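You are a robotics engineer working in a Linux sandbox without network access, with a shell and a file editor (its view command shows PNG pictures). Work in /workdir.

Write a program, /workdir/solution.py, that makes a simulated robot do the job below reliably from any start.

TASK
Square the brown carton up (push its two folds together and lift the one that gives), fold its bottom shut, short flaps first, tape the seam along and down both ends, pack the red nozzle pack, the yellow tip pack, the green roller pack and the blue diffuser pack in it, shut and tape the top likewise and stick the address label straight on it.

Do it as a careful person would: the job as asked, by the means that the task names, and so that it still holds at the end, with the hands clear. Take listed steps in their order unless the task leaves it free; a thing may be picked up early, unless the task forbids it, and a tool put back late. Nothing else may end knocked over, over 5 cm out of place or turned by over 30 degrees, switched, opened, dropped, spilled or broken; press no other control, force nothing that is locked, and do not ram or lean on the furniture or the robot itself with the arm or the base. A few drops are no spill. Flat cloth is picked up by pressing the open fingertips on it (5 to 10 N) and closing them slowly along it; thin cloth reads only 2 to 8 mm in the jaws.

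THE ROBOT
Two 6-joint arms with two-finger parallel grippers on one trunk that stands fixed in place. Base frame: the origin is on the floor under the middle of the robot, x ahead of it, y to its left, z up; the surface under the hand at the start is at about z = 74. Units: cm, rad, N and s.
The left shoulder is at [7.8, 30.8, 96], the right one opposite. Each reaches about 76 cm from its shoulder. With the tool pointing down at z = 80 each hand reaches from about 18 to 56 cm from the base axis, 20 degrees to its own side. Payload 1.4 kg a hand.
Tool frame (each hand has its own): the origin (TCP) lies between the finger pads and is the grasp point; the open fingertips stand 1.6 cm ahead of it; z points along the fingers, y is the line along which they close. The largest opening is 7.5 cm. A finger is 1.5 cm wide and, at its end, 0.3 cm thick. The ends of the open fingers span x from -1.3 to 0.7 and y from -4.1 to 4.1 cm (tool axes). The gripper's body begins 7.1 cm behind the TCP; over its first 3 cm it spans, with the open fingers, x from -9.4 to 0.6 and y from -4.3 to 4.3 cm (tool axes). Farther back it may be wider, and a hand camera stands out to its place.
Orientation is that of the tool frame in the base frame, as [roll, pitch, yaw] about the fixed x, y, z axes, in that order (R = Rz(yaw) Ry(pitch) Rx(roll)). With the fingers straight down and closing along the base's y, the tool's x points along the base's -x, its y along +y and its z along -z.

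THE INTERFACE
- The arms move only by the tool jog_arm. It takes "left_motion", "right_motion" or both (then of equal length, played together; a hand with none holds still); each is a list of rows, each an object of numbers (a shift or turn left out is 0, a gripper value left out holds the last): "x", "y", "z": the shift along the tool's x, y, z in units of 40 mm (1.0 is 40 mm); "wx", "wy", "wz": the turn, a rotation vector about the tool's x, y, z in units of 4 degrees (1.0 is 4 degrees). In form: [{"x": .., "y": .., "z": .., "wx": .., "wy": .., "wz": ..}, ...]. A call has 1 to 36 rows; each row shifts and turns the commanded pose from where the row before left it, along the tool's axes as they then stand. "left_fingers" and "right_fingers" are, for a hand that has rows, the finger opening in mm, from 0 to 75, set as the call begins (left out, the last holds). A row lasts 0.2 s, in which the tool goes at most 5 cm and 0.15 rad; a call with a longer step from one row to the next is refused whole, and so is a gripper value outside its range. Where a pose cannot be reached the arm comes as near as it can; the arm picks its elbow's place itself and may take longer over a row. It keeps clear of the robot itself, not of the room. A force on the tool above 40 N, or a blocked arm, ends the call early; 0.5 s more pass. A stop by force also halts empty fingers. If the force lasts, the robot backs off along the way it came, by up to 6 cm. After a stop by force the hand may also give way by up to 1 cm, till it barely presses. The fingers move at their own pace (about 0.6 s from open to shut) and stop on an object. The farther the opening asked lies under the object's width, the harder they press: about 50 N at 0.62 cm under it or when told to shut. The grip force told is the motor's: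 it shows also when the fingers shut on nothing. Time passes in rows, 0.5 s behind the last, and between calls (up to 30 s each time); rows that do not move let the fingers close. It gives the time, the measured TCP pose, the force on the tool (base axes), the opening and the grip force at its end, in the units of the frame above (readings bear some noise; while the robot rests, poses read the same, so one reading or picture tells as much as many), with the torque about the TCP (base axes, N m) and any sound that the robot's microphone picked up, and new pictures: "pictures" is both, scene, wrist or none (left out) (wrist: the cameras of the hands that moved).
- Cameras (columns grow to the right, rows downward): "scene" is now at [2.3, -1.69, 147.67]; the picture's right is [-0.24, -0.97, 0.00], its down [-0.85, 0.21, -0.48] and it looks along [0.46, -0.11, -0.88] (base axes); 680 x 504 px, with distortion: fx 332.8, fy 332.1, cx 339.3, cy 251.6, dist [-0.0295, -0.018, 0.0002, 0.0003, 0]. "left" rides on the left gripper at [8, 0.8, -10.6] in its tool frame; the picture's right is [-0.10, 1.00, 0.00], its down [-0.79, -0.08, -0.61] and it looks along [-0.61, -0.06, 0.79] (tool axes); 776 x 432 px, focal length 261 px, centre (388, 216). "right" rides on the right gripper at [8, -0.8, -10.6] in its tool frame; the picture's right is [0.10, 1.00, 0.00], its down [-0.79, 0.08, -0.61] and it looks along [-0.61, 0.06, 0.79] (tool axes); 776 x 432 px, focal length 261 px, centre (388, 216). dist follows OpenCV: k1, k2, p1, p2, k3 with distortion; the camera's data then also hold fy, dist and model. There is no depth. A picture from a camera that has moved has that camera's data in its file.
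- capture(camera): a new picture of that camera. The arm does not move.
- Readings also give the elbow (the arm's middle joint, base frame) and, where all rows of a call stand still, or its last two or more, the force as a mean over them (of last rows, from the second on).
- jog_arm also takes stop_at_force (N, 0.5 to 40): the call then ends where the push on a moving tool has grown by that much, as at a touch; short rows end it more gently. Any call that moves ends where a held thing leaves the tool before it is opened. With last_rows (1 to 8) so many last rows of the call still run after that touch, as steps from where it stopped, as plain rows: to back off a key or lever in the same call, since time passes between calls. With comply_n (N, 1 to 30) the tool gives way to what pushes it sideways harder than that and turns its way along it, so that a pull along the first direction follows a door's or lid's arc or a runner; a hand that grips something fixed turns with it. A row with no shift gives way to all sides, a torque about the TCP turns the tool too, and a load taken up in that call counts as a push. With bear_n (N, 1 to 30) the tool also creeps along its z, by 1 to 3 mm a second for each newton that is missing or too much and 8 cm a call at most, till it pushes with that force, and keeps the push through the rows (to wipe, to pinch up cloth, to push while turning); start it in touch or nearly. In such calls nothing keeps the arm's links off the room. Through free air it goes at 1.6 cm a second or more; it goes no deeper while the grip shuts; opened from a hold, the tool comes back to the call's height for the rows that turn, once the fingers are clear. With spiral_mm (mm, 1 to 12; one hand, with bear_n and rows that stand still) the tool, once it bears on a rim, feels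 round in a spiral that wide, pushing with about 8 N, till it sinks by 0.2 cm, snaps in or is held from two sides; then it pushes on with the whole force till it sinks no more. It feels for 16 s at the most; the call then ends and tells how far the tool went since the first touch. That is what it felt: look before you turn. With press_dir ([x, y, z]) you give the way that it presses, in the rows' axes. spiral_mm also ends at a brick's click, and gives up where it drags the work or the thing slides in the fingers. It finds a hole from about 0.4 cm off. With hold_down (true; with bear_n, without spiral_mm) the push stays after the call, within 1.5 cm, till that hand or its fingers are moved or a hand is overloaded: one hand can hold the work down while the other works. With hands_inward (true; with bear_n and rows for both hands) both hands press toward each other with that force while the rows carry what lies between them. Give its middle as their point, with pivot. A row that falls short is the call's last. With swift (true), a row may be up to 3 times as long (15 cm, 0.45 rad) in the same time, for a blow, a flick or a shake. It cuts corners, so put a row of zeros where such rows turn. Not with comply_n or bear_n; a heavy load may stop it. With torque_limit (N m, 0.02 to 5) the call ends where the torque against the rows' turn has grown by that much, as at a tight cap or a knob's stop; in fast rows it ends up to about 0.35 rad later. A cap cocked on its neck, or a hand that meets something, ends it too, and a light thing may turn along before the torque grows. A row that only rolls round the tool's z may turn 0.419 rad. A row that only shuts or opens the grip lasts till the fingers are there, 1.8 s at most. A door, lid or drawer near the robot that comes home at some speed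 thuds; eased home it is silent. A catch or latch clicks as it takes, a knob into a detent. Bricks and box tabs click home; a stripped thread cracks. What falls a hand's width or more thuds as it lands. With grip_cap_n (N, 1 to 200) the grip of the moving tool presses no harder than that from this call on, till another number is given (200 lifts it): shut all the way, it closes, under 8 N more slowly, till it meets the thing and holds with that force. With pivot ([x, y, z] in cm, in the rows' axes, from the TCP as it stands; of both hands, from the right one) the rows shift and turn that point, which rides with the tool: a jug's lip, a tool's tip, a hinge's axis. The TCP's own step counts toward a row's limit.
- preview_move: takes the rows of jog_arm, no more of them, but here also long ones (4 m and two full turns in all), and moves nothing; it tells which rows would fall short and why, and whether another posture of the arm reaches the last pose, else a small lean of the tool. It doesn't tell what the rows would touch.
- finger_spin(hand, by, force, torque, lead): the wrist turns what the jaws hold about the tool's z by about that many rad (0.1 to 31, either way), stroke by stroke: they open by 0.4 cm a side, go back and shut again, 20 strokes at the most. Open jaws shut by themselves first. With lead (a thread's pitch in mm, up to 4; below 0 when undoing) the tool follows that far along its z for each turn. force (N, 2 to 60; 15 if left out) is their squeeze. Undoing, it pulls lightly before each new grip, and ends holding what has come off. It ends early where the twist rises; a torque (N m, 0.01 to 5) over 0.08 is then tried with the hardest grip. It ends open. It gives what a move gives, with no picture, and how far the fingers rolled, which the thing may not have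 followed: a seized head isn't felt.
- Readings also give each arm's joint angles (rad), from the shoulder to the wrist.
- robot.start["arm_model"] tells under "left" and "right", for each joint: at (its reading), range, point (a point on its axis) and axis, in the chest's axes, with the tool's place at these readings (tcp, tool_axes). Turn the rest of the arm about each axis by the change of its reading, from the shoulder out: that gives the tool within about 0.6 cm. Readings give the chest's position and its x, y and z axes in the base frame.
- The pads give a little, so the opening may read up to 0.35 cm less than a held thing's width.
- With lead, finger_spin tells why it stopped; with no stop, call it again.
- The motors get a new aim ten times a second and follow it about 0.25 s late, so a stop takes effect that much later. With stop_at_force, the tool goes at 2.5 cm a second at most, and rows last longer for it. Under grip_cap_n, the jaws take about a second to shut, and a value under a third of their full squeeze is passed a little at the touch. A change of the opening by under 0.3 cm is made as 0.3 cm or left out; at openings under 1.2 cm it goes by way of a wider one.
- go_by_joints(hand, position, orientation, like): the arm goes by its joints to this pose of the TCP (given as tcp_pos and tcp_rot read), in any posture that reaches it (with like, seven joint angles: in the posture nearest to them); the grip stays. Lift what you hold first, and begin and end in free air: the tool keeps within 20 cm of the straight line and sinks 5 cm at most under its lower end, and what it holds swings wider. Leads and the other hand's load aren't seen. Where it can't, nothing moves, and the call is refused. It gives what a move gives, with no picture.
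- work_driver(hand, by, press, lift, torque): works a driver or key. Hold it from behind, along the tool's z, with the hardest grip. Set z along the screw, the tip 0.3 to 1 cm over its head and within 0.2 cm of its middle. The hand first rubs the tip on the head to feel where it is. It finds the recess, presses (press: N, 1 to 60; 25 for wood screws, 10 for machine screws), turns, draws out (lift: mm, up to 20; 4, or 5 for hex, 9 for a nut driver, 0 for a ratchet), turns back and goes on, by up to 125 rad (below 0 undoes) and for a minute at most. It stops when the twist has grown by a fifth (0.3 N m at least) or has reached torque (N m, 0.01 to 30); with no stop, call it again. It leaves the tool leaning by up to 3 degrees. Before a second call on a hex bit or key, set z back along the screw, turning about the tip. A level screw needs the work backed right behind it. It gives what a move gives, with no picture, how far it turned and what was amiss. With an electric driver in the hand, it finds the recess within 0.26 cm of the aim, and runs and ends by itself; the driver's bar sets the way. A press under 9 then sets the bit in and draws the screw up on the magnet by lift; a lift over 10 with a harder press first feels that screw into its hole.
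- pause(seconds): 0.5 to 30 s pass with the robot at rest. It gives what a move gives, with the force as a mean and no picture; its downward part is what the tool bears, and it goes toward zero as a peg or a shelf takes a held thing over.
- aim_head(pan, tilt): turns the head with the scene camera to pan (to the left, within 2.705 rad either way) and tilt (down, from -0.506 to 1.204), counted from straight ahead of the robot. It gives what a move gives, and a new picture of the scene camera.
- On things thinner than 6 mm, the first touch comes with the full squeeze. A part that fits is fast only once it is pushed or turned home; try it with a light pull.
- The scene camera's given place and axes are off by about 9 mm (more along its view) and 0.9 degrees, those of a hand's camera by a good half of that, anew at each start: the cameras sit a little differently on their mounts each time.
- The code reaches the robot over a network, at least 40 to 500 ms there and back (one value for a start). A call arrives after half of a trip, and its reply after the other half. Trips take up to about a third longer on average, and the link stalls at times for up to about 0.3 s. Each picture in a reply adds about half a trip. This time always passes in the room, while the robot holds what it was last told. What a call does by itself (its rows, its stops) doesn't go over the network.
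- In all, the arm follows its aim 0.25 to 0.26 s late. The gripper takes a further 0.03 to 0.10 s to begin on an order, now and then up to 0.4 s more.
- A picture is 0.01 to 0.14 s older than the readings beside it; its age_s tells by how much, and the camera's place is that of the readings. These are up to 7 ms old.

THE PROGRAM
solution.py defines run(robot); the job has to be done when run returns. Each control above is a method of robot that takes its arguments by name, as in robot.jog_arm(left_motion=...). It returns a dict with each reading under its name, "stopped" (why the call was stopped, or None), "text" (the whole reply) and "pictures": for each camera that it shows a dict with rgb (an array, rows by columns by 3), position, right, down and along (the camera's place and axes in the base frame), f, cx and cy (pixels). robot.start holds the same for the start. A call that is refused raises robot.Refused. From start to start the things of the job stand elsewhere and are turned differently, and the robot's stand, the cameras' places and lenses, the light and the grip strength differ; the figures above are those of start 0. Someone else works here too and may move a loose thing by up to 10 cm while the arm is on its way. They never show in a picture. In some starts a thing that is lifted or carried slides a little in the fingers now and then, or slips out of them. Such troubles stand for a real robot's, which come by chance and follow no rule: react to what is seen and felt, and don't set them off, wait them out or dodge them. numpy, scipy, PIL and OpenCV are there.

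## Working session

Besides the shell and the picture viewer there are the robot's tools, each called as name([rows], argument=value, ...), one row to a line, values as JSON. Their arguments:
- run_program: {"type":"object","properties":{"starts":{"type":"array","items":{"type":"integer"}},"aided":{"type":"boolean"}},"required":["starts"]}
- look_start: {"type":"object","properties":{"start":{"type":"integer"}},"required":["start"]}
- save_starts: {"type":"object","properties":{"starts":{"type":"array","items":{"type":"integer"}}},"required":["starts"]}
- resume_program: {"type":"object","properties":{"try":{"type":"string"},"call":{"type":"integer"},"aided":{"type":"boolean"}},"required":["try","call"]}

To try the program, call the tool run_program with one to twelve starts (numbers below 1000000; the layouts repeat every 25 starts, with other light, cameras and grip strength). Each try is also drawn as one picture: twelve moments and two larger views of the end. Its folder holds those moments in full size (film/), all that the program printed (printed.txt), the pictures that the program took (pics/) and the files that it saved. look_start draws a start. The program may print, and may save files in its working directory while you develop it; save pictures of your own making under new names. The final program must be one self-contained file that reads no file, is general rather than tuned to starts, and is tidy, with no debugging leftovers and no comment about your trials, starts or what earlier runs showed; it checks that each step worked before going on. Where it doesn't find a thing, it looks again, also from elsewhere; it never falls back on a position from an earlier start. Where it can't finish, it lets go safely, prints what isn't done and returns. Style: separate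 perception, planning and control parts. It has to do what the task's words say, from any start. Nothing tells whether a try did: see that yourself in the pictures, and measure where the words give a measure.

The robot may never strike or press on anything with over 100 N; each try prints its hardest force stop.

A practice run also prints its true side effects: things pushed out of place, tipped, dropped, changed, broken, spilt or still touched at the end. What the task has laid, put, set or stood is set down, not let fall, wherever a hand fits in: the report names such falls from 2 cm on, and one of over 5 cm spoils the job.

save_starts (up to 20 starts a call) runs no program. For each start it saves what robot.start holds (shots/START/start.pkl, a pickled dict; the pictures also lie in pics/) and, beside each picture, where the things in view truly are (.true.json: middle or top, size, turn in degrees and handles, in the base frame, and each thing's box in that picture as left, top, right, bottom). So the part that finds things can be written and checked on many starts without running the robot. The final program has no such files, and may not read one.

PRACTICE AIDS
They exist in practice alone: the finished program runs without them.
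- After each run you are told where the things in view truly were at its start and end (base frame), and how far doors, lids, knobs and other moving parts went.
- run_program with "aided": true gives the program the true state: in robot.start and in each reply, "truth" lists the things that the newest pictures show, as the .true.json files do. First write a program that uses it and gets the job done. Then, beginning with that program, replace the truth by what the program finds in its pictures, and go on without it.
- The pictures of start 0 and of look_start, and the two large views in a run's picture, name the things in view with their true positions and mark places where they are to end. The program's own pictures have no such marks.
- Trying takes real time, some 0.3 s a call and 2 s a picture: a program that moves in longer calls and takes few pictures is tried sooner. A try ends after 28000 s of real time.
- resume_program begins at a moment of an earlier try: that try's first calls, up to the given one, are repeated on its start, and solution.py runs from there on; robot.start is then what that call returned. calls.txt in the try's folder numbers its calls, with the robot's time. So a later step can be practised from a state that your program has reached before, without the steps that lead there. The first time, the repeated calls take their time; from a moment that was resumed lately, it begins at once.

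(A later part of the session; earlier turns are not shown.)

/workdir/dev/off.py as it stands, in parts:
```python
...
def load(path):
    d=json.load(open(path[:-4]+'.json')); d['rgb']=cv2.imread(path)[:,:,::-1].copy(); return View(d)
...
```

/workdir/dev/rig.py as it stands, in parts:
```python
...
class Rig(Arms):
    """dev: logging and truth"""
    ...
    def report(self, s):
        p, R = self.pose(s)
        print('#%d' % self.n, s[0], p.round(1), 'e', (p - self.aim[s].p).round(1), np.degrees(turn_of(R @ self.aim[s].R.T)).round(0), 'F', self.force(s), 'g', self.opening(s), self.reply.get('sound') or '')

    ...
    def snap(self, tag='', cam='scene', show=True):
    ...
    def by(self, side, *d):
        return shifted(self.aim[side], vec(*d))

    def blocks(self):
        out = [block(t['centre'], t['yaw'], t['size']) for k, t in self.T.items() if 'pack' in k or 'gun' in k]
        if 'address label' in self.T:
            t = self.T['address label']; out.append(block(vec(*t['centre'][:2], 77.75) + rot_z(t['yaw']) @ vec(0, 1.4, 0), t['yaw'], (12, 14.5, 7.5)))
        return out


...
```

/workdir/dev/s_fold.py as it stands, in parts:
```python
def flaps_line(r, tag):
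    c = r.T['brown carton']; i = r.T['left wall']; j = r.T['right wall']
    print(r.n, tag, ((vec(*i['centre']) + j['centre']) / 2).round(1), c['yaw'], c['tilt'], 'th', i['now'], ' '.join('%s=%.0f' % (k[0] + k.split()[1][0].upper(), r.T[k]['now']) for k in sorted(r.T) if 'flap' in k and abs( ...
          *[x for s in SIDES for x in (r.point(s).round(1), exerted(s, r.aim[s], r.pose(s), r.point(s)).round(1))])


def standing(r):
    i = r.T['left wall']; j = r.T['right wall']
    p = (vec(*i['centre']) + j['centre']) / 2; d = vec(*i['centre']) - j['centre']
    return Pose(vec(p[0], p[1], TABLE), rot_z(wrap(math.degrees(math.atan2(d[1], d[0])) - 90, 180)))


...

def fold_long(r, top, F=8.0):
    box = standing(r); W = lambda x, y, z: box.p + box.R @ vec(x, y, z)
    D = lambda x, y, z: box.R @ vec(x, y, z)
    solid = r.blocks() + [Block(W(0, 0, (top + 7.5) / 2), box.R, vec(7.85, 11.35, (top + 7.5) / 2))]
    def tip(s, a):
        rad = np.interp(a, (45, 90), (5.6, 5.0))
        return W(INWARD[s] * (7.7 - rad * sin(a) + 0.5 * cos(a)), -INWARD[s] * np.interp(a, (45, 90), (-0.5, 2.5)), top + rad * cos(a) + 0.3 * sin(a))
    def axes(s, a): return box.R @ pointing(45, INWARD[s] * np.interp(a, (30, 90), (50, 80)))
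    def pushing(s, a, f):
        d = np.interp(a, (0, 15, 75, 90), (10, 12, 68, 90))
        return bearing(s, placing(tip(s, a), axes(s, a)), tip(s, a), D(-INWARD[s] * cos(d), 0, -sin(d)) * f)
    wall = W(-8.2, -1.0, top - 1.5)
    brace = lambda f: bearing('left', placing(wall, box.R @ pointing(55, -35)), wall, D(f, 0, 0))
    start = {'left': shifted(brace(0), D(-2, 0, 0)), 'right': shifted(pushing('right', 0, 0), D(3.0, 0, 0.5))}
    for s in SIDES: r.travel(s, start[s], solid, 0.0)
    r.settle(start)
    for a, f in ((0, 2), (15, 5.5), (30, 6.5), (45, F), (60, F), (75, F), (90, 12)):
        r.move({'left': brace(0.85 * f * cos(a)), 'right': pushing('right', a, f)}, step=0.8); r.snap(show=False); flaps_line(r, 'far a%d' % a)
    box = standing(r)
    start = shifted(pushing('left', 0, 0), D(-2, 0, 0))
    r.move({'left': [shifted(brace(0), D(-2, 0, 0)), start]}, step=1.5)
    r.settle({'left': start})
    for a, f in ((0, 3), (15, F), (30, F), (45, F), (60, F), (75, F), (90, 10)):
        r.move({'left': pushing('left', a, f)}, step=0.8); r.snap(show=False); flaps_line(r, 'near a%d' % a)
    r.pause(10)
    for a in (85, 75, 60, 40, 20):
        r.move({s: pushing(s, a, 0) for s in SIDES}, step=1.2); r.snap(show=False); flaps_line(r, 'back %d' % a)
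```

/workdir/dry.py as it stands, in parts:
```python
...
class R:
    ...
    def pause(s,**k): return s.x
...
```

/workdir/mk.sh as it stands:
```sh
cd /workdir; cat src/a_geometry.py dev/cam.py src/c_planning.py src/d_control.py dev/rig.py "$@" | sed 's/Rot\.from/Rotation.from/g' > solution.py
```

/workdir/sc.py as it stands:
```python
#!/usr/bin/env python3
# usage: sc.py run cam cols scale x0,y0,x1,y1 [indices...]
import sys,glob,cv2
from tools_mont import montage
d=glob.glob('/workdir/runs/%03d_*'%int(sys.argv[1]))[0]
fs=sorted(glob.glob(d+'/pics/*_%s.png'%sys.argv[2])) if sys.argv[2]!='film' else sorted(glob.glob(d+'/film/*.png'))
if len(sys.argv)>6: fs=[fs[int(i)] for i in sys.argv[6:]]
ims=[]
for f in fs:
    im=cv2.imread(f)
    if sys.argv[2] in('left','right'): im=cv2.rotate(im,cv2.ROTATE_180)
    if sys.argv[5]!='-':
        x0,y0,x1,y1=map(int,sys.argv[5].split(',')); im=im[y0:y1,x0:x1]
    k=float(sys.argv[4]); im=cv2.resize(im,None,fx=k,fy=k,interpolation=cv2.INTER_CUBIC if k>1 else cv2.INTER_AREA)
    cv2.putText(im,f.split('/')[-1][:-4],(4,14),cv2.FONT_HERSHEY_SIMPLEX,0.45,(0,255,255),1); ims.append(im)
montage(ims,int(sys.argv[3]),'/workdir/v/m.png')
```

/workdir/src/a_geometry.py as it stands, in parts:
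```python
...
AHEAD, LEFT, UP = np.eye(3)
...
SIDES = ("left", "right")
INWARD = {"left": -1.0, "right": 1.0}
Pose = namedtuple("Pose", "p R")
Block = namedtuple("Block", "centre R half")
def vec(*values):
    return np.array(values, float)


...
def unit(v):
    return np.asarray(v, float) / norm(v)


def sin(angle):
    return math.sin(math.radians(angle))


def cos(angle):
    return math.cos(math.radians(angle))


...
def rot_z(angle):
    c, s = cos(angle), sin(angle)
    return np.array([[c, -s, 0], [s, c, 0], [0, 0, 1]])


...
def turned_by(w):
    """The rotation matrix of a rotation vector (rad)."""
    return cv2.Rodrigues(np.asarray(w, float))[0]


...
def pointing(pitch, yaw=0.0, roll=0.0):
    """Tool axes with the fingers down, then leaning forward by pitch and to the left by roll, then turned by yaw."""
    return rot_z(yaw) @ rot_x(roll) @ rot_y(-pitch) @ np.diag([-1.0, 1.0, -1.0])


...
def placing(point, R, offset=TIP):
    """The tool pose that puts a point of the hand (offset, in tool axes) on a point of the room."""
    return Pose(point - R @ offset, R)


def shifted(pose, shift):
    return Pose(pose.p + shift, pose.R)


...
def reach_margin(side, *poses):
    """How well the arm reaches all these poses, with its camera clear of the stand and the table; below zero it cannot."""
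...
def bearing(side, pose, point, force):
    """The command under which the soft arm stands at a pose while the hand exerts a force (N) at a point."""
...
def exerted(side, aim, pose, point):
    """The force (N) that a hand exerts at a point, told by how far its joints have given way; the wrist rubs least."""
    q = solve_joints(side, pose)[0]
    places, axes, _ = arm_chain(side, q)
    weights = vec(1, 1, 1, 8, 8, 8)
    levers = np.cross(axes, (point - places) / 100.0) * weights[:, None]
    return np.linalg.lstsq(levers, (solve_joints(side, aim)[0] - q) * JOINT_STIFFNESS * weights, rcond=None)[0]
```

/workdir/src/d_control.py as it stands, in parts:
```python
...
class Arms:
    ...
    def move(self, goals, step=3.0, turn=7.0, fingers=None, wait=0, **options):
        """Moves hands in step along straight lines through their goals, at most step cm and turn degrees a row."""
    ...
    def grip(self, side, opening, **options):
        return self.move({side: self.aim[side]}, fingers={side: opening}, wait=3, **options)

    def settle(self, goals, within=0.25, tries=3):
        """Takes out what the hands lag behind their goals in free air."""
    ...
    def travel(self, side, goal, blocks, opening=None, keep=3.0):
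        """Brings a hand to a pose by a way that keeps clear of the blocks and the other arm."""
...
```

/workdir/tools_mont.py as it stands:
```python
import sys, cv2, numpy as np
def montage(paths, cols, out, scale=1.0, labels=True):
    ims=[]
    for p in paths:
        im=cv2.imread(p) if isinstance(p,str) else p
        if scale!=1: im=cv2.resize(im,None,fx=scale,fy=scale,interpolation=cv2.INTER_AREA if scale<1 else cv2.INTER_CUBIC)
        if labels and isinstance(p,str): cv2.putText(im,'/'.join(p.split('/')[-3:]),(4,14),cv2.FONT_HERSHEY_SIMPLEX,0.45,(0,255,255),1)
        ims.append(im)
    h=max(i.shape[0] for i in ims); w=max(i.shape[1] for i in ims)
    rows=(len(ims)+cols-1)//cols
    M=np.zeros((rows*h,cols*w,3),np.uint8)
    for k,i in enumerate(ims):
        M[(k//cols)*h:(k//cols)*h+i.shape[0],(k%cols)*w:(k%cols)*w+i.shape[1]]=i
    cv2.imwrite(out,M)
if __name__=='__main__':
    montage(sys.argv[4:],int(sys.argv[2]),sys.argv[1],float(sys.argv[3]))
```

View /workdir/v/m.png

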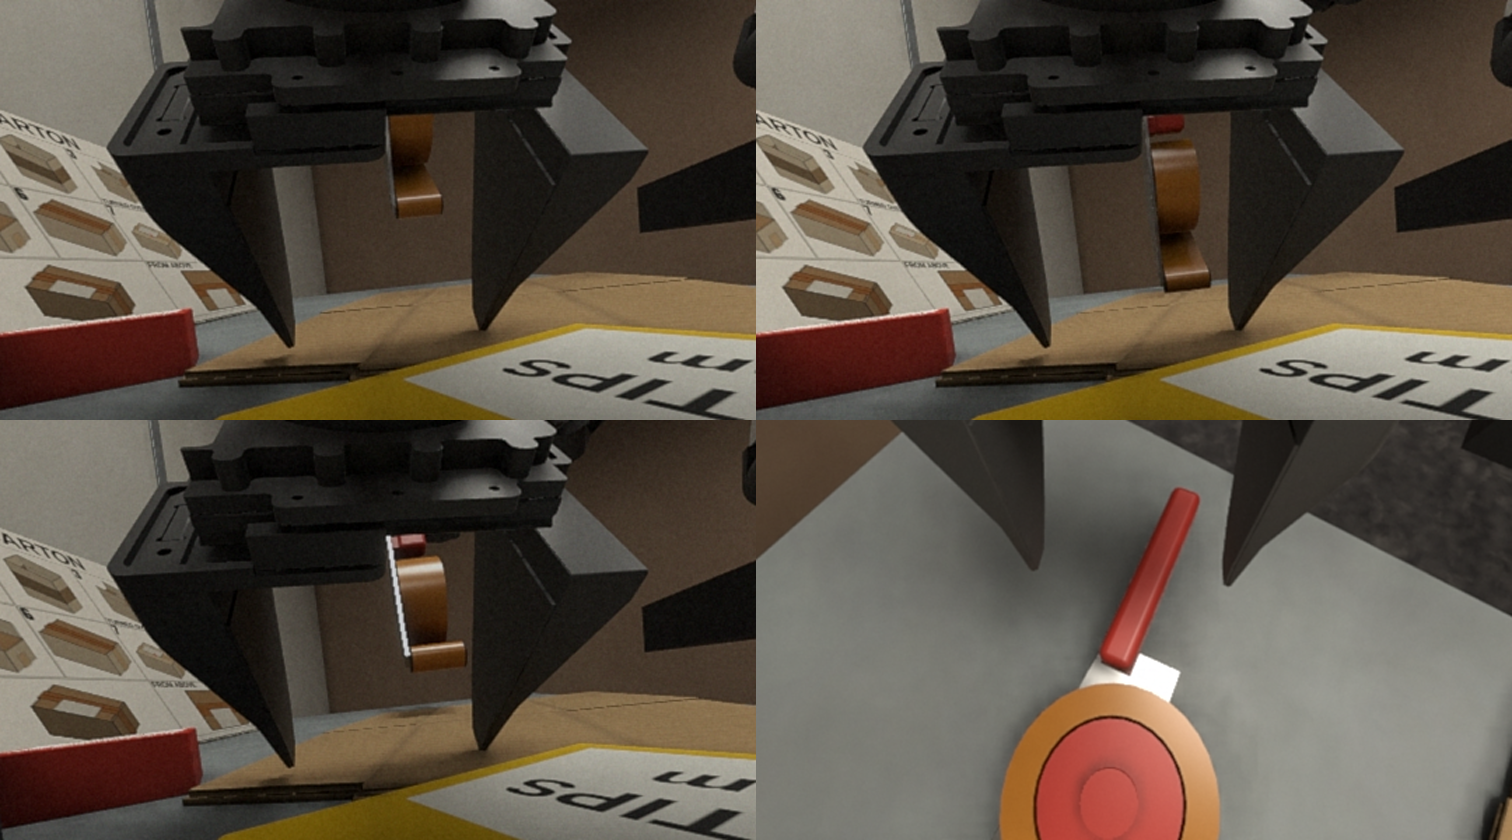

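```bash
cd /workdir; python3 - <<'EOF'
s=open('/workdir/dev/s_fold.py').read()
s=s[:s.index('def fold_long')]
s+='''def solid_of(r, top, high=7.5):
    box = standing(r)
    return r.blocks() + [Block(box.p + UP * (top + high) / 2, box.R, vec(7.85, 11.35, (top + high) / 2))]


def fold_one(r, top, s, F=8.0, hold=6):
    o = SIDES[s == 'left']
    box = standing(r); W = lambda x, y, z: box.p + box.R @ vec(x, y, z)
    D = lambda x, y, z: box.R @ vec(x, y, z)
    m = INWARD[s]
    def tip(a):
        rad = np.interp(a, (45, 90), (5.6, 5.0))
        return W(m * (7.7 - rad * sin(a) + 0.5 * cos(a)), 0.5 * m, top + rad * cos(a) + 0.3 * sin(a))
    R = box.R @ pointing(45, m * 55)
    def pushing(a, f):
        d = np.interp(a, (0, 15, 75, 90), (10, 12, 68, 90))
        return bearing(s, placing(tip(a), R), tip(a), D(-m * cos(d), 0, -sin(d)) * f)
    wall = W(-8.2, -1.0, top - 1.5) if o == 'left' else W(8.8, 1.5, top - 2.0)
    Rb = box.R @ (pointing(55, -35) if o == 'left' else pointing(50, 75))
    brace = lambda f: bearing(o, placing(wall, Rb), wall, D(m * f, 0, 0))
    start = {o: shifted(brace(0), D(-2 * m, 0, 0)), s: shifted(pushing(0, 0), D(m * (2.5 + 0.5 * m), 0, 0.5))}
    for h in (s, o): r.travel(h, start[h], solid_of(r, top, 7.5), 0.0)
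    r.settle(start)
    for a, f in ((0, 2), (15, 6 - 0.7 * m), (30, 7.2 - 0.7 * m), (45, F), (60, F), (75, F), (90, 10)):
        r.move({o: brace(0.85 * f * cos(a)), s: pushing(a, f)}, step=0.8); r.snap(show=False); flaps_line(r, '%s a%d' % (s, a))
    r.pause(hold)
    r.move({s: [pushing(a, 0) for a in (75, 55, 35)] + [shifted(pushing(30, 0), D(m * 1.5, 0, 1.5))], o: start[o]}, step=1.5); r.snap(show=False); flaps_line(r, 'rest')


def straddle(r, top, s0=3.0, F=20):
    box = standing(r); W = lambda x, y, z: box.p + box.R @ vec(x, y, z)
    R = box.R @ pointing(40, -90)
    at = lambda z, f: bearing('left', placing(W(0, s0, top + z), R), W(0, s0, top + z), -UP * f)
    r.travel('left', at(6.5, 0), solid_of(r, top, 5), 7.5)
    r.settle({'left': at(6.5, 0)})
    for z, f in ((3, 6), (1.5, 14), (0.3, F)):
        r.move({'left': at(z, f)}, step=0.8); r.snap(show=False); flaps_line(r, 'hold %s' % z)


GRASP = Pose(vec(-5.8, -1.75, -0.8), pointing(-12, 180))
ROLLER = vec(14.15, -5.05, 0)


def gun_balls():
    pts = [(3.75 + 3 * cos(a), 0.85 + 3 * sin(a), 0, 3.0) for a in range(0, 360, 60)] + [(14.15, -5.05, z, 1.3) for z in (-1.7, 1.7)] + [(11.5, -2.8, 0, 2.8)] + [(x, -1.75, 0, 1.6) for x in (-14, -11, -8)]
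    pts = np.array(pts, float)
    return np.column_stack([(pts[:, :3] - GRASP.p) @ GRASP.R, pts[:, 3]])


def fetch_gun(r, top):
    g = r.T['red tape gun']; Rg = rot_z(g['yaw']); P = vec(*g['centre']) + Rg @ GRASP.p
    turn = next(t for t in range(0, 30, 2) if reach_margin('right', *[Pose(P + UP * z, rot_z(t) @ Rg @ GRASP.R) for z in (0, 10)]) > 0.03)
    R = rot_z(turn) @ Rg @ GRASP.R; print('gun', g['centre'], g['yaw'], 'turn', turn)
    r.travel('right', Pose(P + UP * 7, R), solid_of(r, top, 0), 7.5)
    r.settle({'right': Pose(P + UP * 7, R)})
    r.move({'right': r.by('right', 0, 0, -7)}, step=1.5); r.settle({'right': Pose(P, R)})
    r.grip('right', 0, grip_cap_n=200); r.report('right')
    r.move({'right': r.by('right', 0, 0, 10)}, step=1.5); r.snap(show=False); print(r.T['red tape gun'])
    r.load['right'] = gun_balls()


def gun_axes(m, lam):
    h = np.cross(UP, m); x = -(UP * cos(lam) + m * sin(lam))
    return np.column_stack([x, np.cross(h, x), h])


def gun_pose(box, s, z, lam, F=(0, 0), x=0.0):
    m = box.R[:, 1]; R = gun_axes(m, lam); o = box.p + box.R @ vec(x, s, z)
    pose = Pose(o + R @ (GRASP.p - ROLLER), R @ GRASP.R)
    a = bearing('right', pose, o + R @ vec(-12, 4, 0), UP * 5.0)
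    b = bearing('right', pose, o, m * F[0] + UP * F[1])
    return Pose(a.p + b.p - pose.p, a.R @ pose.R.T @ b.R)


def gun_line(r, box, tag):
    p, R = r.pose('right'); Rg = R @ GRASP.R.T; o = p + Rg @ (ROLLER - GRASP.p)
    g = r.T['red tape gun']; b = standing(r)
    print(r.n, tag, 'roller', (box.R.T @ (o - box.p)).round(1), 'true c - read c', (vec(*g['centre']) - (p - Rg @ GRASP.p)).round(1), 'box', b.p[:2].round(1), r.T['brown carton']['yaw'], r.T['brown carton']['tilt'],
          ' '.join('%s=%.0f' % (k[0] + k.split()[1][0].upper(), r.T[k]['now']) for k in sorted(r.T) if 'flap' in k and k[0] in 'fb' and abs(r.T[k]['now']) > 2.5),
          'F', exerted('right', r.aim['right'], r.pose('right'), o).round(1), [k for k in r.fresh if 'tape' in k and 'gun' not in k], r.reply.get('sound') or '')
'''
open('/workdir/dev/s_fold.py','w').write(s)
EOF
cat > dev/e17.py <<'EOF'
def run(robot):
    r = Rig(robot)
    r.pause(0.5); r.snap()
    home = dict(r.aim)
    fold_one(r, 17.6, 'right')
    fold_one(r, 17.6, 'left')
    r.travel('right', Pose(vec(40, -35, 98), pointing(20, 30)), solid_of(r, 17.6, 5))
    r.snap()
    straddle(r, 17.6)
    fetch_gun(r, 17.6)
    box = standing(r)
    r.travel('right', gun_pose(box, -16, 13, -10), solid_of(r, 17.6, 0)); r.snap(show=False); gun_line(r, box, 'ready')
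EOF
./mk.sh dev/s_fold.py dev/e17.py; ./dry.py 5 45 1 2>&1 | grep -E '!!|rror|Trouble|turn' | cut -c1-200
```

```text
gun [56.8, -42.5, 76.9] 15.0 turn 22
```

resume_program(try="042_start5", call=112, aided=true)

```text
start 5: the program ran to its end; ended at 333 s after 64 calls; force stops 0; side effects: pk carton back bottom is still touched; pk carton front bottom is still touched; pk gun is still touched; picture: runs/050_start5/film.png
truly, at the start (base frame, cm): brown carton middle [43.0, -13.4, 74.2], turned -96.0 degrees; red nozzle pack middle [39.0, 21.1, 75.5], turned -96.0 degrees; brown carton inside top [38.5, -13.0, 81.8], turned -96.0 degrees; yellow tip pack middle [34.0, 10.4, 75.4], turned -117.0 degrees; green roller pack middle [51.1, 8.7, 75.6], turned 92.0 degrees; blue diffuser pack middle [47.7, 25.8, 75.5], turned -115.0 degrees; address label middle [67.2, 13.6, 81.5], turned -99.0 degrees; brown carton left bottom flap middle [34.9, -9.1, 74.8], turned to 0.0 degrees (shut 90.0, open 0.0); brown carton front bottom flap middle [34.1, -12.5, 74.2], turned to 0.0 degrees (shut 90.0, open 0.0); brown carton left wall middle [43.3, -9.9, 74.8], turned to 2.0 degrees (shut 90.0, open 0.0); brown carton back bottom flap middle [32.7, -27.5, 75.1], turned to 0.0 degrees (shut 90.0, open 0.0); brown carton back wall middle [41.5, -28.3, 75.1], turned to 178.0 degrees (shut 90.0, open 0.0); brown carton left top flap middle [51.8, -10.7, 74.8], turned to 0.0 degrees (shut 90.0, open 0.0); brown carton front top flap middle [51.8, -14.3, 74.2], turned to 0.0 degrees (shut 90.0, open 0.0); brown carton back top flap middle [50.4, -29.2, 75.1], turned to 0.0 degrees (shut 90.0, open 0.0); red tape gun middle [56.8, -42.5, 76.9],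 turned 15.0 degrees
truly, at the end (base frame, cm): brown carton middle [34.9, -2.4, 86.6], turned -88.0 degrees; red nozzle pack middle [46.7, 44.9, 75.5], turned 2.0 degrees; brown carton inside top [42.6, -2.2, 91.1], turned -88.0 degrees; yellow tip pack middle [56.4, 34.1, 75.4], turned -1.0 degrees; green roller pack middle [36.5, 44.6, 75.6], turned -177.0 degrees; blue diffuser pack middle [55.5, 44.7, 75.5], turned -175.0 degrees; address label middle [67.2, 13.6, 81.5], turned -99.0 degrees; brown carton left bottom flap middle [42.3, 4.9, 91.3], turned to 90.0 degrees (shut 90.0, open 0.0); brown carton front bottom flap middle [38.8, -2.3, 92.1], turned to 84.5 degrees (shut 90.0, open 0.0); brown carton back bottom flap middle [46.5, -2.6, 91.7], turned to 90.3 degrees (shut 90.0, open 0.0); red tape gun middle [43.9, -26.4, 100.4], turned 76.0 degrees; brown carton left wall middle [42.3, 8.7, 86.6], turned to 87.9 degrees (shut 90.0, open 0.0); brown carton back wall middle [50.3, -2.5, 86.6], turned to 92.1 degrees (shut 90.0, open 0.0); brown carton right bottom flap middle [43.0, -9.8, 91.3], turned to 90.0 degrees (shut 90.0, open 0.0); brown carton right wall middle [43.0, -13.6, 86.6], turned to 87.9 degrees (shut 90.0, open 0.0); brown carton front top flap middle [34.8, -2.4, 77.8], turned to -2.1 degrees (shut 90.0, open 0.0)
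truly, parts that move: brown carton left bottom flap turns from 90 (shut) to 0 (open) degrees: 0 at the start, 0 to 90 on the way, 90 at the end; brown carton front bottom flap turns from 90 (shut) to 0 (open) degrees: 0 at the start, 0 to 90.3 on the way, 84.5 at the end; brown carton left wall turns from 90 (shut) to 0 (open) degrees: 2 at the start, 2 to 88.8 on the way, 87.9 at the end; brown carton back bottom flap turns from 90 (shut) to 0 (open) degrees: 0 at the start, -0.2 to 90.3 on the way, 90.3 at the end; brown carton back wall turns from 90 (shut) to 0 (open) degrees: 178 at the start, 91.2 to 178 on the way, 92.1 at the end; brown carton left top flap turns from 90 (shut) to 0 (open) degrees: 0 at the start, 0 to 0 on the way, 0 at the end; brown carton front top flap turns from 90 (shut) to 0 (open) degrees: 0 at the start, -2.1 to 0.9 on the way, -2.1 at the end; brown carton back top flap turns from 90 (shut) to 0 (open) degrees: 0 at the start, 0 to 4.1 on the way, 0.7 at the end
lB=89 rB=90 [34.1 -3.3 90.3] [ 3.6  0.3 -0.6] [45.5 -1.6 94.2] [-4.3 -0.2 -6. ]
19 right a75 [41.9 -2.1 86.6] -87.0 90 th 87.4 bB=90 lB=90 rB=90 [34.  -3.4 90.3] [ 2.2  0.3 -0.7] [44.4 -1.9 92.2] [-2.2  0.  -6.4]
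21 right a90 [42.3 -2.  86.6] -87.0 90 th 87.4 bB=90 bT=4 lB=90 rB=90 [34.1 -3.3 90.2] [ 0.4  0.2 -0.3] [44.9 -2.  92. ] [  1.7   2.3 -12.2]
24 rest [42.  -2.  86.6] -87.0 90 th 87.4 bB=53 lB=89 rB=90 [32.1 -3.3 90. ] [-0.9  1.1  1. ] [49.  -1.1 98.1] [ 0.2 -0.2 -0.1]
28 left a0 [41.2 -2.2 86.6] -88.0 90 th 87.7 bB=53 fB=4 lB=89 rB=90 [33.9 -2.7 97.3] [ 2.1 -0.2 -0.9] [50.8 -0.4 89.6] [-0.8  0.3 -0.7]
30 left a15 [41.6 -2.2 86.9] -88.0 92 th 87.9 bB=53 fB=14 lB=89 rB=90 [35.6 -2.6 97.4] [ 6.2 -0.1 -2. ] [50.8 -0.1 90. ] [-4.5  0.4 -1.3]
32 left a30 [41.7 -2.2 86.7] -88.0 91 th 88.2 bB=53 fB=31 lB=89 rB=90 [37.1 -2.6 96.5] [ 6.2  0.6 -2.7] [50.7 -0.1 90. ] [-4.7  0.4 -1.4]
34 left a45 [41.8 -2.2 86.6] -88.0 90 th 87.7 bB=53 fB=44 lB=89 rB=90 [37.9 -2.4 95.7] [ 6.6 -0.  -5.5] [50.8 -0.1 90.1] [-3.3  1.  -1.8]
36 left a60 [41.9 -2.2 86.6] -88.0 90 th 87.7 bB=53 fB=63 lB=89 rB=90 [38.7 -2.5 94.6] [ 4.9 -0.5 -7.1] [50.9 -0.2 90.2] [-2.2  0.7 -1.8]
38 left a75 [41.8 -2.2 86.6] -88.0 90 th 87.7 bB=53 fB=86 lB=90 rB=90 [39.1 -2.5 92.9] [ 2.9 -0.  -6.9] [50.9 -0.2 90.1] [-0.9  0.7 -1.6]
40 left a90 [41.9 -2.2 86.6] -88.0 90 th 87.7 bB=53 fB=90 lB=90 rB=90 [38.9 -2.6 92.5] [  2.5  -2.3 -13.3] [51.1 -0.2 90.1] [ 0.4  0.5 -1.2]
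43 rest [42.4 -2.4 86.6] -88.0 90 th 87.9 bB=53 fB=53 lB=89 rB=90 [35.1 -2.9 97.9] [-0.1  0.6  0.7] [52.8 -0.1 89.7] [ 0.5  0.4 -0.4]
  #45  ([34.7, -2.4, 86.6], -88.0, 90) bB=53 fB=53 lB=89 th=88 rB=90
49 hold 3 [42.2 -2.4 86.6] -88.0 90 th 87.9 bB=74 fB=61 lB=89 rB=90 [42.   1.1 94. ] [ 0.2 -0.6 -5.2] [ 40.6 -34.8  96.2] [-0.6 -0.4  1.7]
51 hold 1.5 [42.2 -2.4 86.6] -88.0 90 th 87.9 bB=90 fB=81 lB=90 rB=90 [41.6  1.1 92.5] [  0.3  -0.5 -13.4] [ 40.6 -34.8  96.2] [-0.6 -0.4  1.7]
53 hold 0.3 [42.6 -2.4 86.6] -88.0 90 th 87.9 bB=90 fB=84 lB=90 rB=90 [41.6  1.2 92.1] [  0.7  -2.4 -22.3] [ 40.6 -34.8  96.2] [-0.6 -0.4  1.7]
gun [56.8, -42.5, 76.9] 15.0 turn 22
#59 r [ 52.1 -46.   76.4] e [ 0.8 -0.4  0.2] [-0. -1. -0.] F [ 2.3 -1.   1.8] g 2.18 
{'name': 'red tape gun', 'centre': [53.2, -40.2, 83.8], 'size': [30.7, 12.5, 5.8], 'yaw': 40.0, 'tilt': 5, 'foot_top_z': [79.5, 88.1], 'handles': [[47.2, -47.6, 84.5]]}
64 ready roller [  0.8 -15.8  13.4] true c - read c [ 0.1 -0.5  0.1] box [42.6 -2.4] -88.0 90 bB=90 fB=84 F [-3.  -2.6  7.2] []
```

```bash
cd /workdir; cat > dev/e18.py <<'EOF'
def run(robot):
    r = Rig(robot)
    r.pause(0.5); r.snap()
    r.load['right'] = gun_balls()
    box = standing(r); top = 17.85
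    r.aim['right'] = gun_pose(box, -16, 13, -10)
    def go(s, z, lam, F=(0, 0), pic=False, step=0.6):
        r.move({'right': gun_pose(box, s, z, lam, F)}, step=step); r.snap(show=False); gun_line(r, box, '%s %s %s' % (s, z, F))
        if pic: r.snap(cam='left', show=False)
    go(-13.5, top - 5.5, -10, pic=True)
    go(-12.5, top - 5.5, -10, (2, 0))
    go(-12.5, top - 5.5, -10, (4, 0))
    go(-12.5, top - 3, -10, (4, 0))
    go(-12.5, top - 0.3, -10, (4, 0), True)
    go(-12.1, top + 0.9, -5, (3, -3))
    go(-11, top + 1.2, 0, (1, -6), True)
    go(-8, top + 1.2, 0, (1, -8), True)
    go(-4, top + 1.2, 0, (1, -8), True)
    print(r.reply['text'])
EOF
./mk.sh dev/s_fold.py dev/e18.py; ./dry.py 5 50 2>&1 | grep -E '!!|rror|Trouble|turn' | cut -c1-200; tail -3 runs/050_start5/calls.txt
```

```text
174 331.2 s jog_arm
175 332.5 s jog_arm
176 332.6 s capture
```

resume_program(try="050_start5", call=175, aided=true)

```text
start 5: the program ran to its end; ended at 350 s after 25 calls; force stops 0; side effects: pk carton back bottom is still touched; pk carton front bottom is still touched; pk gun is still touched; picture: runs/051_start5/film.png
truly, at the start (base frame, cm): brown carton middle [43.0, -13.4, 74.2], turned -96.0 degrees; red nozzle pack middle [39.0, 21.1, 75.5], turned -96.0 degrees; brown carton inside top [38.5, -13.0, 81.8], turned -96.0 degrees; yellow tip pack middle [34.0, 10.4, 75.4], turned -117.0 degrees; green roller pack middle [51.1, 8.7, 75.6], turned 92.0 degrees; blue diffuser pack middle [47.7, 25.8, 75.5], turned -115.0 degrees; address label middle [67.2, 13.6, 81.5], turned -99.0 degrees; brown carton left bottom flap middle [34.9, -9.1, 74.8], turned to 0.0 degrees (shut 90.0, open 0.0); brown carton front bottom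 flap middle [34.1, -12.5, 74.2], turned to 0.0 degrees (shut 90.0, open 0.0); brown carton left wall middle [43.3, -9.9, 74.8], turned to 2.0 degrees (shut 90.0, open 0.0); brown carton back bottom flap middle [32.7, -27.5, 75.1], turned to 0.0 degrees (shut 90.0, open 0.0); brown carton back wall middle [41.5, -28.3, 75.1], turned to 178.0 degrees (shut 90.0, open 0.0); brown carton left top flap middle [51.8, -10.7, 74.8], turned to 0.0 degrees (shut 90.0, open 0.0); brown carton front top flap middle [51.8, -14.3, 74.2], turned to 0.0 degrees (shut 90.0, open 0.0); brown carton back top flap middle [50.4, -29.2, 75.1], turned to 0.0 degrees (shut 90.0, open 0.0); red tape gun middle [56.8, -42.5, 76.9], turned 15.0 degrees
truly, at the end (base frame, cm): brown carton middle [35.0, -2.4, 86.6], turned -88.0 degrees; red nozzle pack middle [46.7, 44.9, 75.5], turned 2.0 degrees; brown carton inside top [42.7, -2.2, 91.1], turned -88.0 degrees; yellow tip pack middle [56.4, 34.1, 75.4], turned -1.0 degrees; green roller pack middle [36.5, 44.6, 75.6], turned -177.0 degrees; blue diffuser pack middle [55.5, 44.7, 75.5], turned -175.0 degrees; address label middle [67.2, 13.6, 81.5], turned -99.0 degrees; brown carton left bottom flap middle [42.4, 4.9, 91.3], turned to 90.0 degrees (shut 90.0, open 0.0); brown carton front bottom flap middle [38.9, -2.3, 92.0], turned to 85.1 degrees (shut 90.0, open 0.0); brown carton back bottom flap middle [46.6, -2.6, 91.7], turned to 90.3 degrees (shut 90.0, open 0.0); red tape gun middle [40.4, -16.1, 102.3], turned -121.0 degrees; brown carton left wall middle [42.4, 8.7, 86.6], turned to 87.9 degrees (shut 90.0, open 0.0); brown carton back wall middle [50.4, -2.5, 86.6], turned to 92.1 degrees (shut 90.0, open 0.0); brown carton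 right bottom flap middle [43.1, -9.8, 91.3], turned to 90.0 degrees (shut 90.0, open 0.0); brown carton right wall middle [43.1, -13.6, 86.6], turned to 87.9 degrees (shut 90.0, open 0.0); brown carton front top flap middle [34.9, -2.4, 77.8], turned to -2.6 degrees (shut 90.0, open 0.0)
truly, parts that move: brown carton left bottom flap turns from 90 (shut) to 0 (open) degrees: 0 at the start, 0 to 90 on the way, 90 at the end; brown carton front bottom flap turns from 90 (shut) to 0 (open) degrees: 0 at the start, 0 to 90.3 on the way, 85.1 at the end; brown carton left wall turns from 90 (shut) to 0 (open) degrees: 2 at the start, 2 to 88.8 on the way, 87.9 at the end; brown carton back bottom flap turns from 90 (shut) to 0 (open) degrees: 0 at the start, -0.2 to 90.3 on the way, 90.3 at the end; brown carton back wall turns from 90 (shut) to 0 (open) degrees: 178 at the start, 91.2 to 178 on the way, 92.1 at the end; brown carton left top flap turns from 90 (shut) to 0 (open) degrees: 0 at the start, 0 to 0 on the way, 0 at the end; brown carton front top flap turns from 90 (shut) to 0 (open) degrees: 0 at the start, -2.6 to 0.9 on the way, -2.6 at the end; brown carton back top flap turns from 90 (shut) to 0 (open) degrees: 0 at the start, 0 to 5.5 on the way, 3 at the end
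  #2  ([34.9, -2.4, 86.6], -88.0, 90) bB=90 fB=84 fT=-2 lB=90 th=88 rB=90
4 -13.5 12.350000000000001 (0, 0) roller [  0.8 -13.2  13.4] true c - read c [ 0.1 -0.5  0. ] box [42.6 -2.4] -88.0 90 bB=90 fB=84 F [-0.4 -1.4  4.8] [] 
7 -12.5 12.350000000000001 (2, 0) roller [  0.8 -11.1  13.5] true c - read c [ 0.1 -0.6 -0.1] box [42.6 -2.4] -88.0 90 bB=90 fB=84 F [-1.4 -1.   5.6] [] 
9 -12.5 12.350000000000001 (4, 0) roller [  0.8 -10.9  13.6] true c - read c [ 0.1 -0.8 -0.1] box [42.6 -2.4] -88.0 90 bB=90 fB=85 F [-1.4  0.8  5.8] [] 
11 -12.5 14.850000000000001 (4, 0) roller [  0.5 -10.9  15.5] true c - read c [ 0.1 -0.7 -0. ] box [42.6 -2.4] -88.0 90 bB=90 fB=85 F [-2.2  0.3  7. ] [] 
13 -12.5 17.55 (4, 0) roller [  0.9 -10.3  19. ] true c - read c [ 0.2 -0.7 -0.1] box [42.6 -2.4] -88.0 90 bB=90 fB=85 F [-1.8  0.1  5.8] [] 
16 -12.1 18.75 (3, -3) roller [ -0.4 -10.   19.3] true c - read c [ 0.2 -0.5  0.1] box [42.6 -2.4] -88.0 90 bB=90 fB=85 F [ 0.1 -0.2  2.4] [] 
18 -11 19.05 (1, -6) roller [ -4.  -12.   15.5] true c - read c [ 0.2 -0.4  0.1] box [42.6 -2.4] -88.0 90 bB=90 fB=85 F [ 0.3 -1.   4.5] [] 
21 -8 19.05 (1, -8) roller [ -5.3 -10.9  13.9] true c - read c [ 0.2 -0.4  0.2] box [42.6 -2.4] -88.0 90 bB=90 fB=85 F [-0.5 -0.6  5.6] [] 
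24 -4 19.05 (1, -8) roller [ -5.5 -10.5  13.5] true c - read c [ 0.2 -0.7  0.2] box [42.8 -2.4] -88.0 90 bB=90 fB=85 fT=-3 F [-0.4  2.1  5.6] [] 
time_s: 349.3
left_tcp_pos: [41.71, 2.13, 93.32]
left_tcp_rot: [-3.131, 0.672, 1.611]
left_contact_force: [-1.4, 1.6, 21.5]
left_wrist_torque: [-0.1, -0.17, -0.01]
left_finger_gap: 7.44
left_grasp_force: 0.1
left_joint angles: [0.532, 0.452, 0.0, 1.511, 0.78, 1.014, -0.887]
left_elbow: [17.7, 23.11, 119.71]
right_tcp_pos: [41.96, -12.62, 107.22]
right_tcp_rot: [-2.683, 1.133, -2.691]
right_contact_force: [-1.7, -4.9, -6.3]
right_wrist_torque: [-0.25, -0.06, 0.02]
right_finger_gap: 2.18
right_grasp_force: 57.2
right_joint angles: [0.705, -0.168, 0.0, 2.012, 0.241, 2.257, 0.14]
right_elbow: [4.19, -31.61, 122.01]
right joints allow a turn about the tool's z of: [1.92, -2.269]
chest position: [-0.03, -0.03, 96.01]
chest axes: [[1.0, 0.0, 0.0003], [0.0, 1.0, 0.0001], [-0.0003, -0.0001, 1.0]]
head pan, tilt: [0.127, 0.995]
```

```bash
cd /workdir; ./sc.py 51 left 2 1 - 0 1 2 4; cp v/m.png v/a.png; ./sc.py 51 scene 3 2 230,110,510,330 1 3 5 6 7 9
```

```text
(no output)
```

View /workdir/v/a.png

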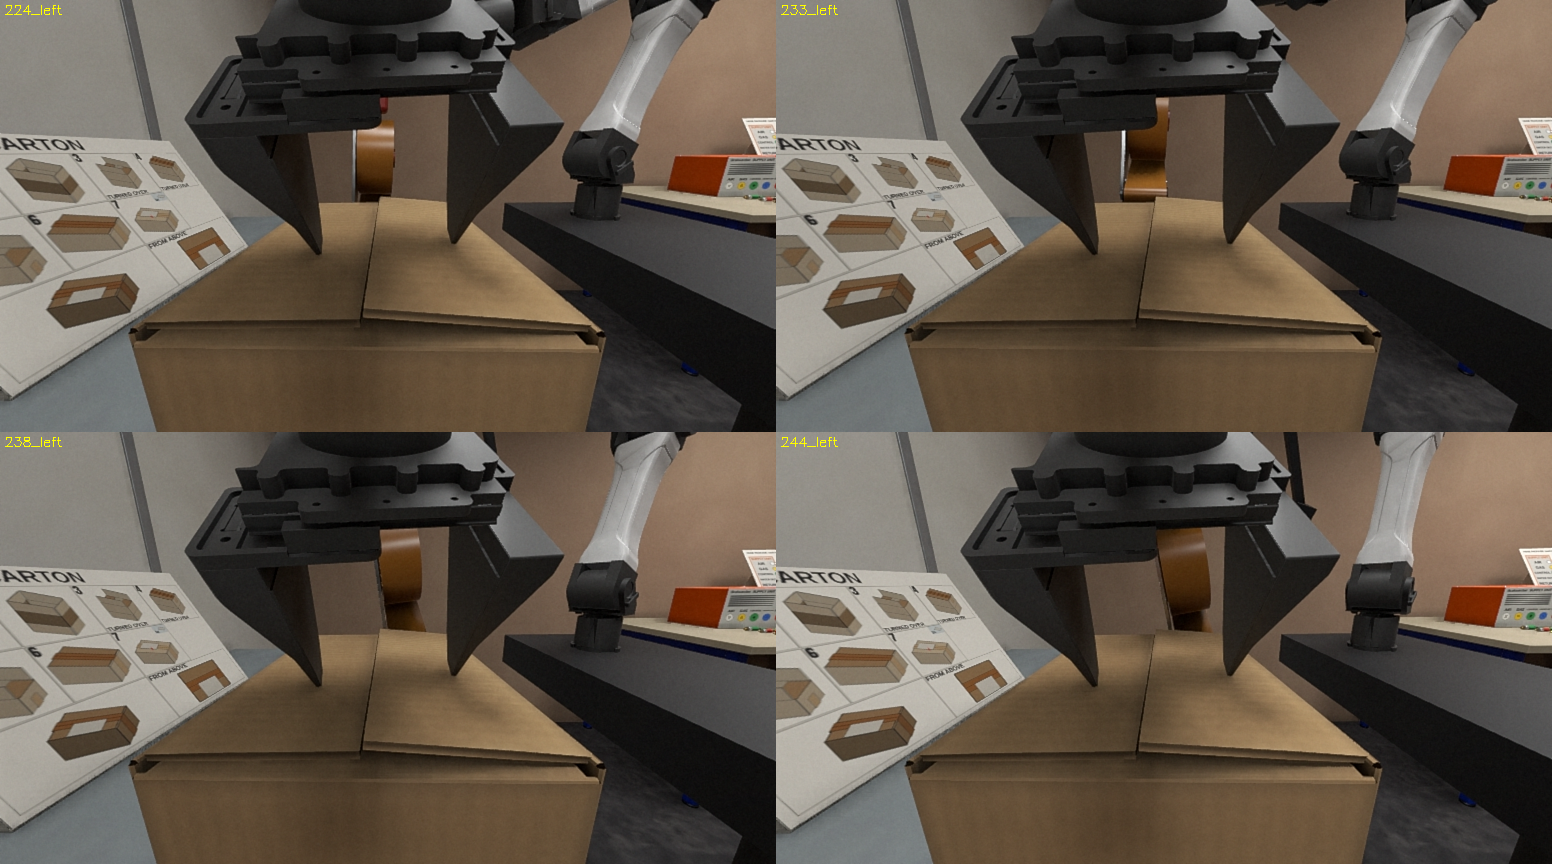

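View /workdir/v/m.png

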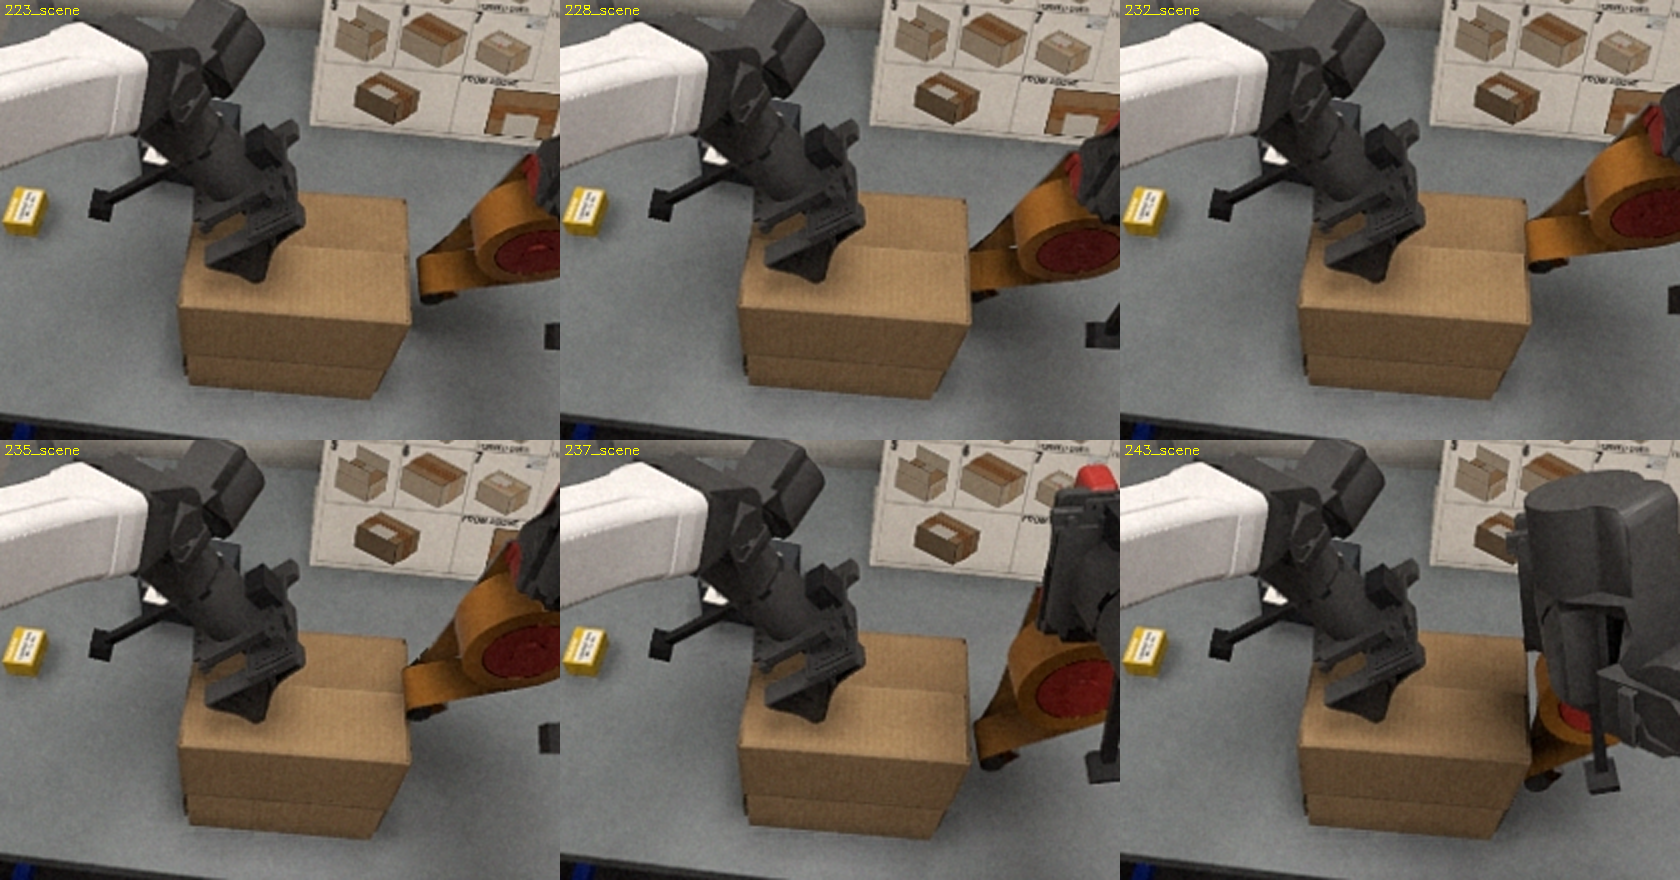

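```bash
cd /workdir; ls runs/051_start5/film; python3 -c "
import cv2
im=cv2.imread('runs/051_start5/film.png'); print(im.shape)"
```

```text
00_237s.png
01_267s.png
02_282s.png
03_316s.png
04_334s.png
05_335s.png
06_337s.png
07_340s.png
08_342s.png
09_345s.png
10_347s.png
11_350s.png
(1000, 1280, 3)
```

View /workdir/runs/051_start5/film.png

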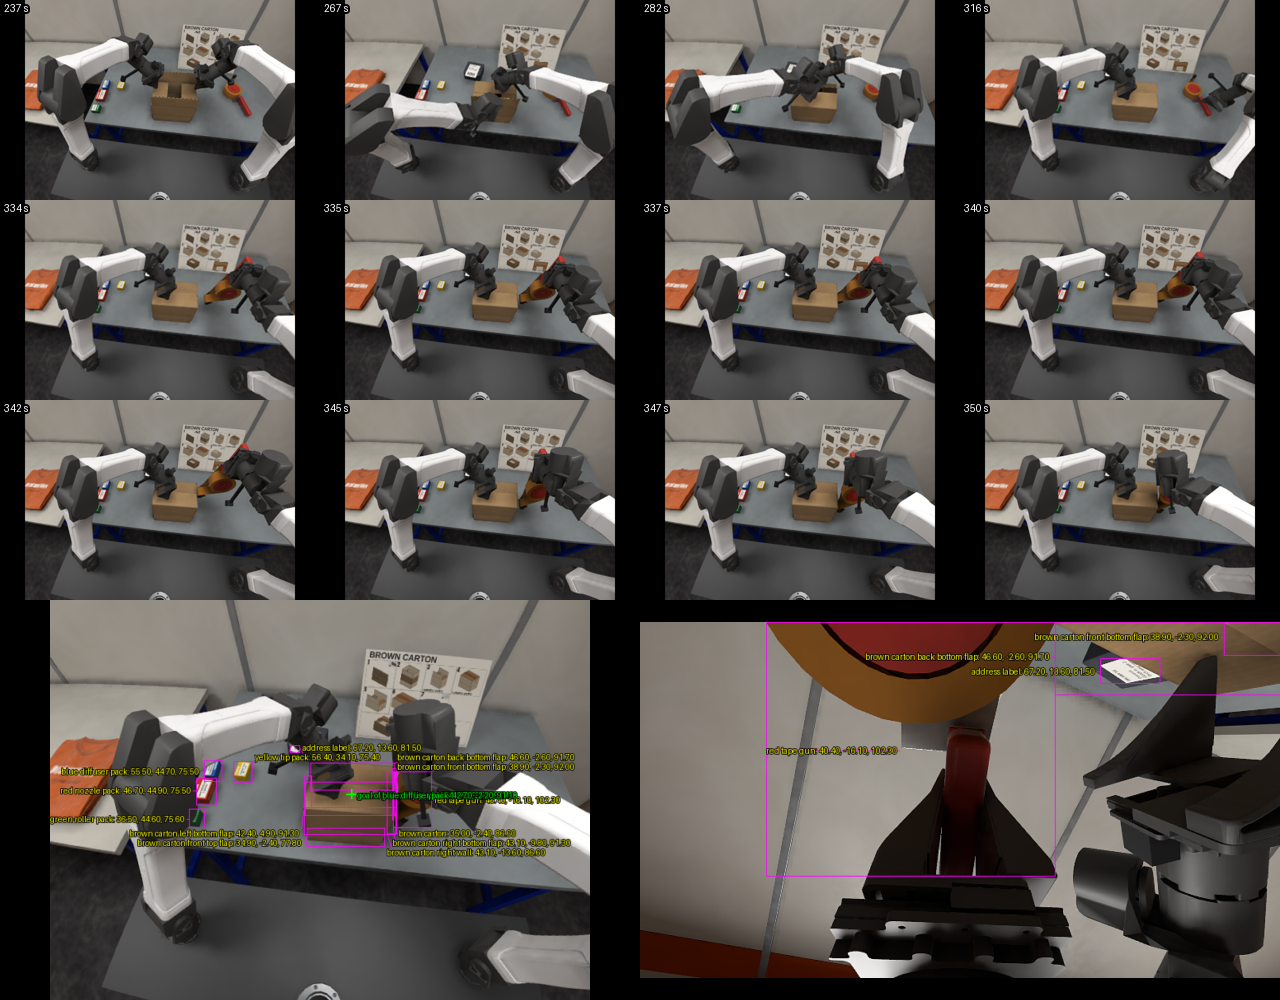

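```bash
cd /workdir; cat >> dev/s_fold.py <<'EOF'


def read_roller(r):
    p, R = r.pose('right')
    return p + R @ GRASP.R.T @ (ROLLER - GRASP.p)


def true_gun(r):
    g = r.T['red tape gun']; c = vec(*g['centre']); Rg = r.pose('right').R @ GRASP.R.T
    a, b = unit(Rg @ vec(-9.35, -1.75, 0)), unit(vec(*g['handles'][0]) - c)
    return Pose(c, turned_by(np.cross(a, b)) @ Rg)


def true_roller(r):
    g = true_gun(r)
    return g.p + g.R @ ROLLER


def gun_line(r, box, tag):
    o = read_roller(r); b = standing(r); g = true_gun(r); x = box.R.T @ g.R[:, 0]; z = box.R.T @ g.R[:, 2]
    F = exerted('right', r.aim['right'], r.pose('right'), o)
    w = exerted('right', bearing('right', r.pose('right'), o + g.R @ vec(-12, 4, 0), UP * 5.0), r.pose('right'), o)
    print(r.n, tag, 'true', (box.R.T @ (true_roller(r) - box.p)).round(1), 'off', (box.R.T @ (true_roller(r) - o)).round(1), 'lam %.0f roll %.0f yaw %.0f' % (np.degrees(np.arctan2(-x[1], -x[2])), np.degrees(np.arcsin(z[2])), np.degrees(np.arcsin(-z[1]))), 'box', b.p[:2].round(1), r.T['brown carton']['yaw'], r.T['brown carton']['tilt'],
          ' '.join('%s=%.0f' % (k[0] + k.split()[1][0].upper(), r.T[k]['now']) for k in sorted(r.T) if 'flap' in k and k[0] in 'fb' and abs(r.T[k]['now']) > 3.5),
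          'F', (box.R.T @ (F - w)).round(1), [k for k in r.fresh if 'tape' in k and 'gun' not in k] or '', r.reply.get('sound') or '')
EOF
cat > dev/e18.py <<'EOF'
def run(robot):
    r = Rig(robot)
    r.pause(0.5); r.snap()
    r.load['right'] = gun_balls()
    box = standing(r); top = 17.85
    r.aim['right'] = gun_pose(box, -16, 13, -10)
    fix = vec(0, 0, 0)
    def go(s, z, lam, F=(0, 0), pic=False, step=0.6, learn=(0, 0, 0)):
        r.move({'right': gun_pose(box, s + fix[1], z + fix[2], lam, F, fix[0])}, step=step); r.snap(show=False); gun_line(r, box, '%.1f %.1f %s' % (s, z, F))
        if pic: r.snap(cam='left', show=False)
        if 'dry' not in r.reply: fix[:] += learn * (vec(0, s, z) - box.R.T @ (true_roller(r) - box.p))
    go(-15, top - 5.5, -10, learn=vec(1, 1, 1))
    go(-13.5, top - 5.5, -10, learn=vec(.7, .7, .7))
    go(-12.55, top - 5.5, -10, (3, 0))
    go(-12.55, top - 5.5, -10, (6, 0))
    go(-12.55, top - 3, -10, (5, 0))
    go(-12.55, top - 0.3, -10, (5, 0), True)
    go(-12.1, top + 1.4, -10, (1, 1))
    go(-9.5, top + 1.8, -5, (1, 0), True, learn=vec(.7, 0, 0))
    go(-9, top + 1.2, 0, (1, -5), True)
    go(-6.5, top + 1.2, 0, (2, -7))
    go(-4, top + 1.2, 0, (2, -7), True)
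    go(-4, top + 4, 0, (0, 0), True)
    print(fix)
EOF
./mk.sh dev/s_fold.py dev/e18.py; ./dry.py 5 50 2>&1 | grep -E '!!|rror|Trouble|turn' | cut -c1-200
```

```text
(no output)
```

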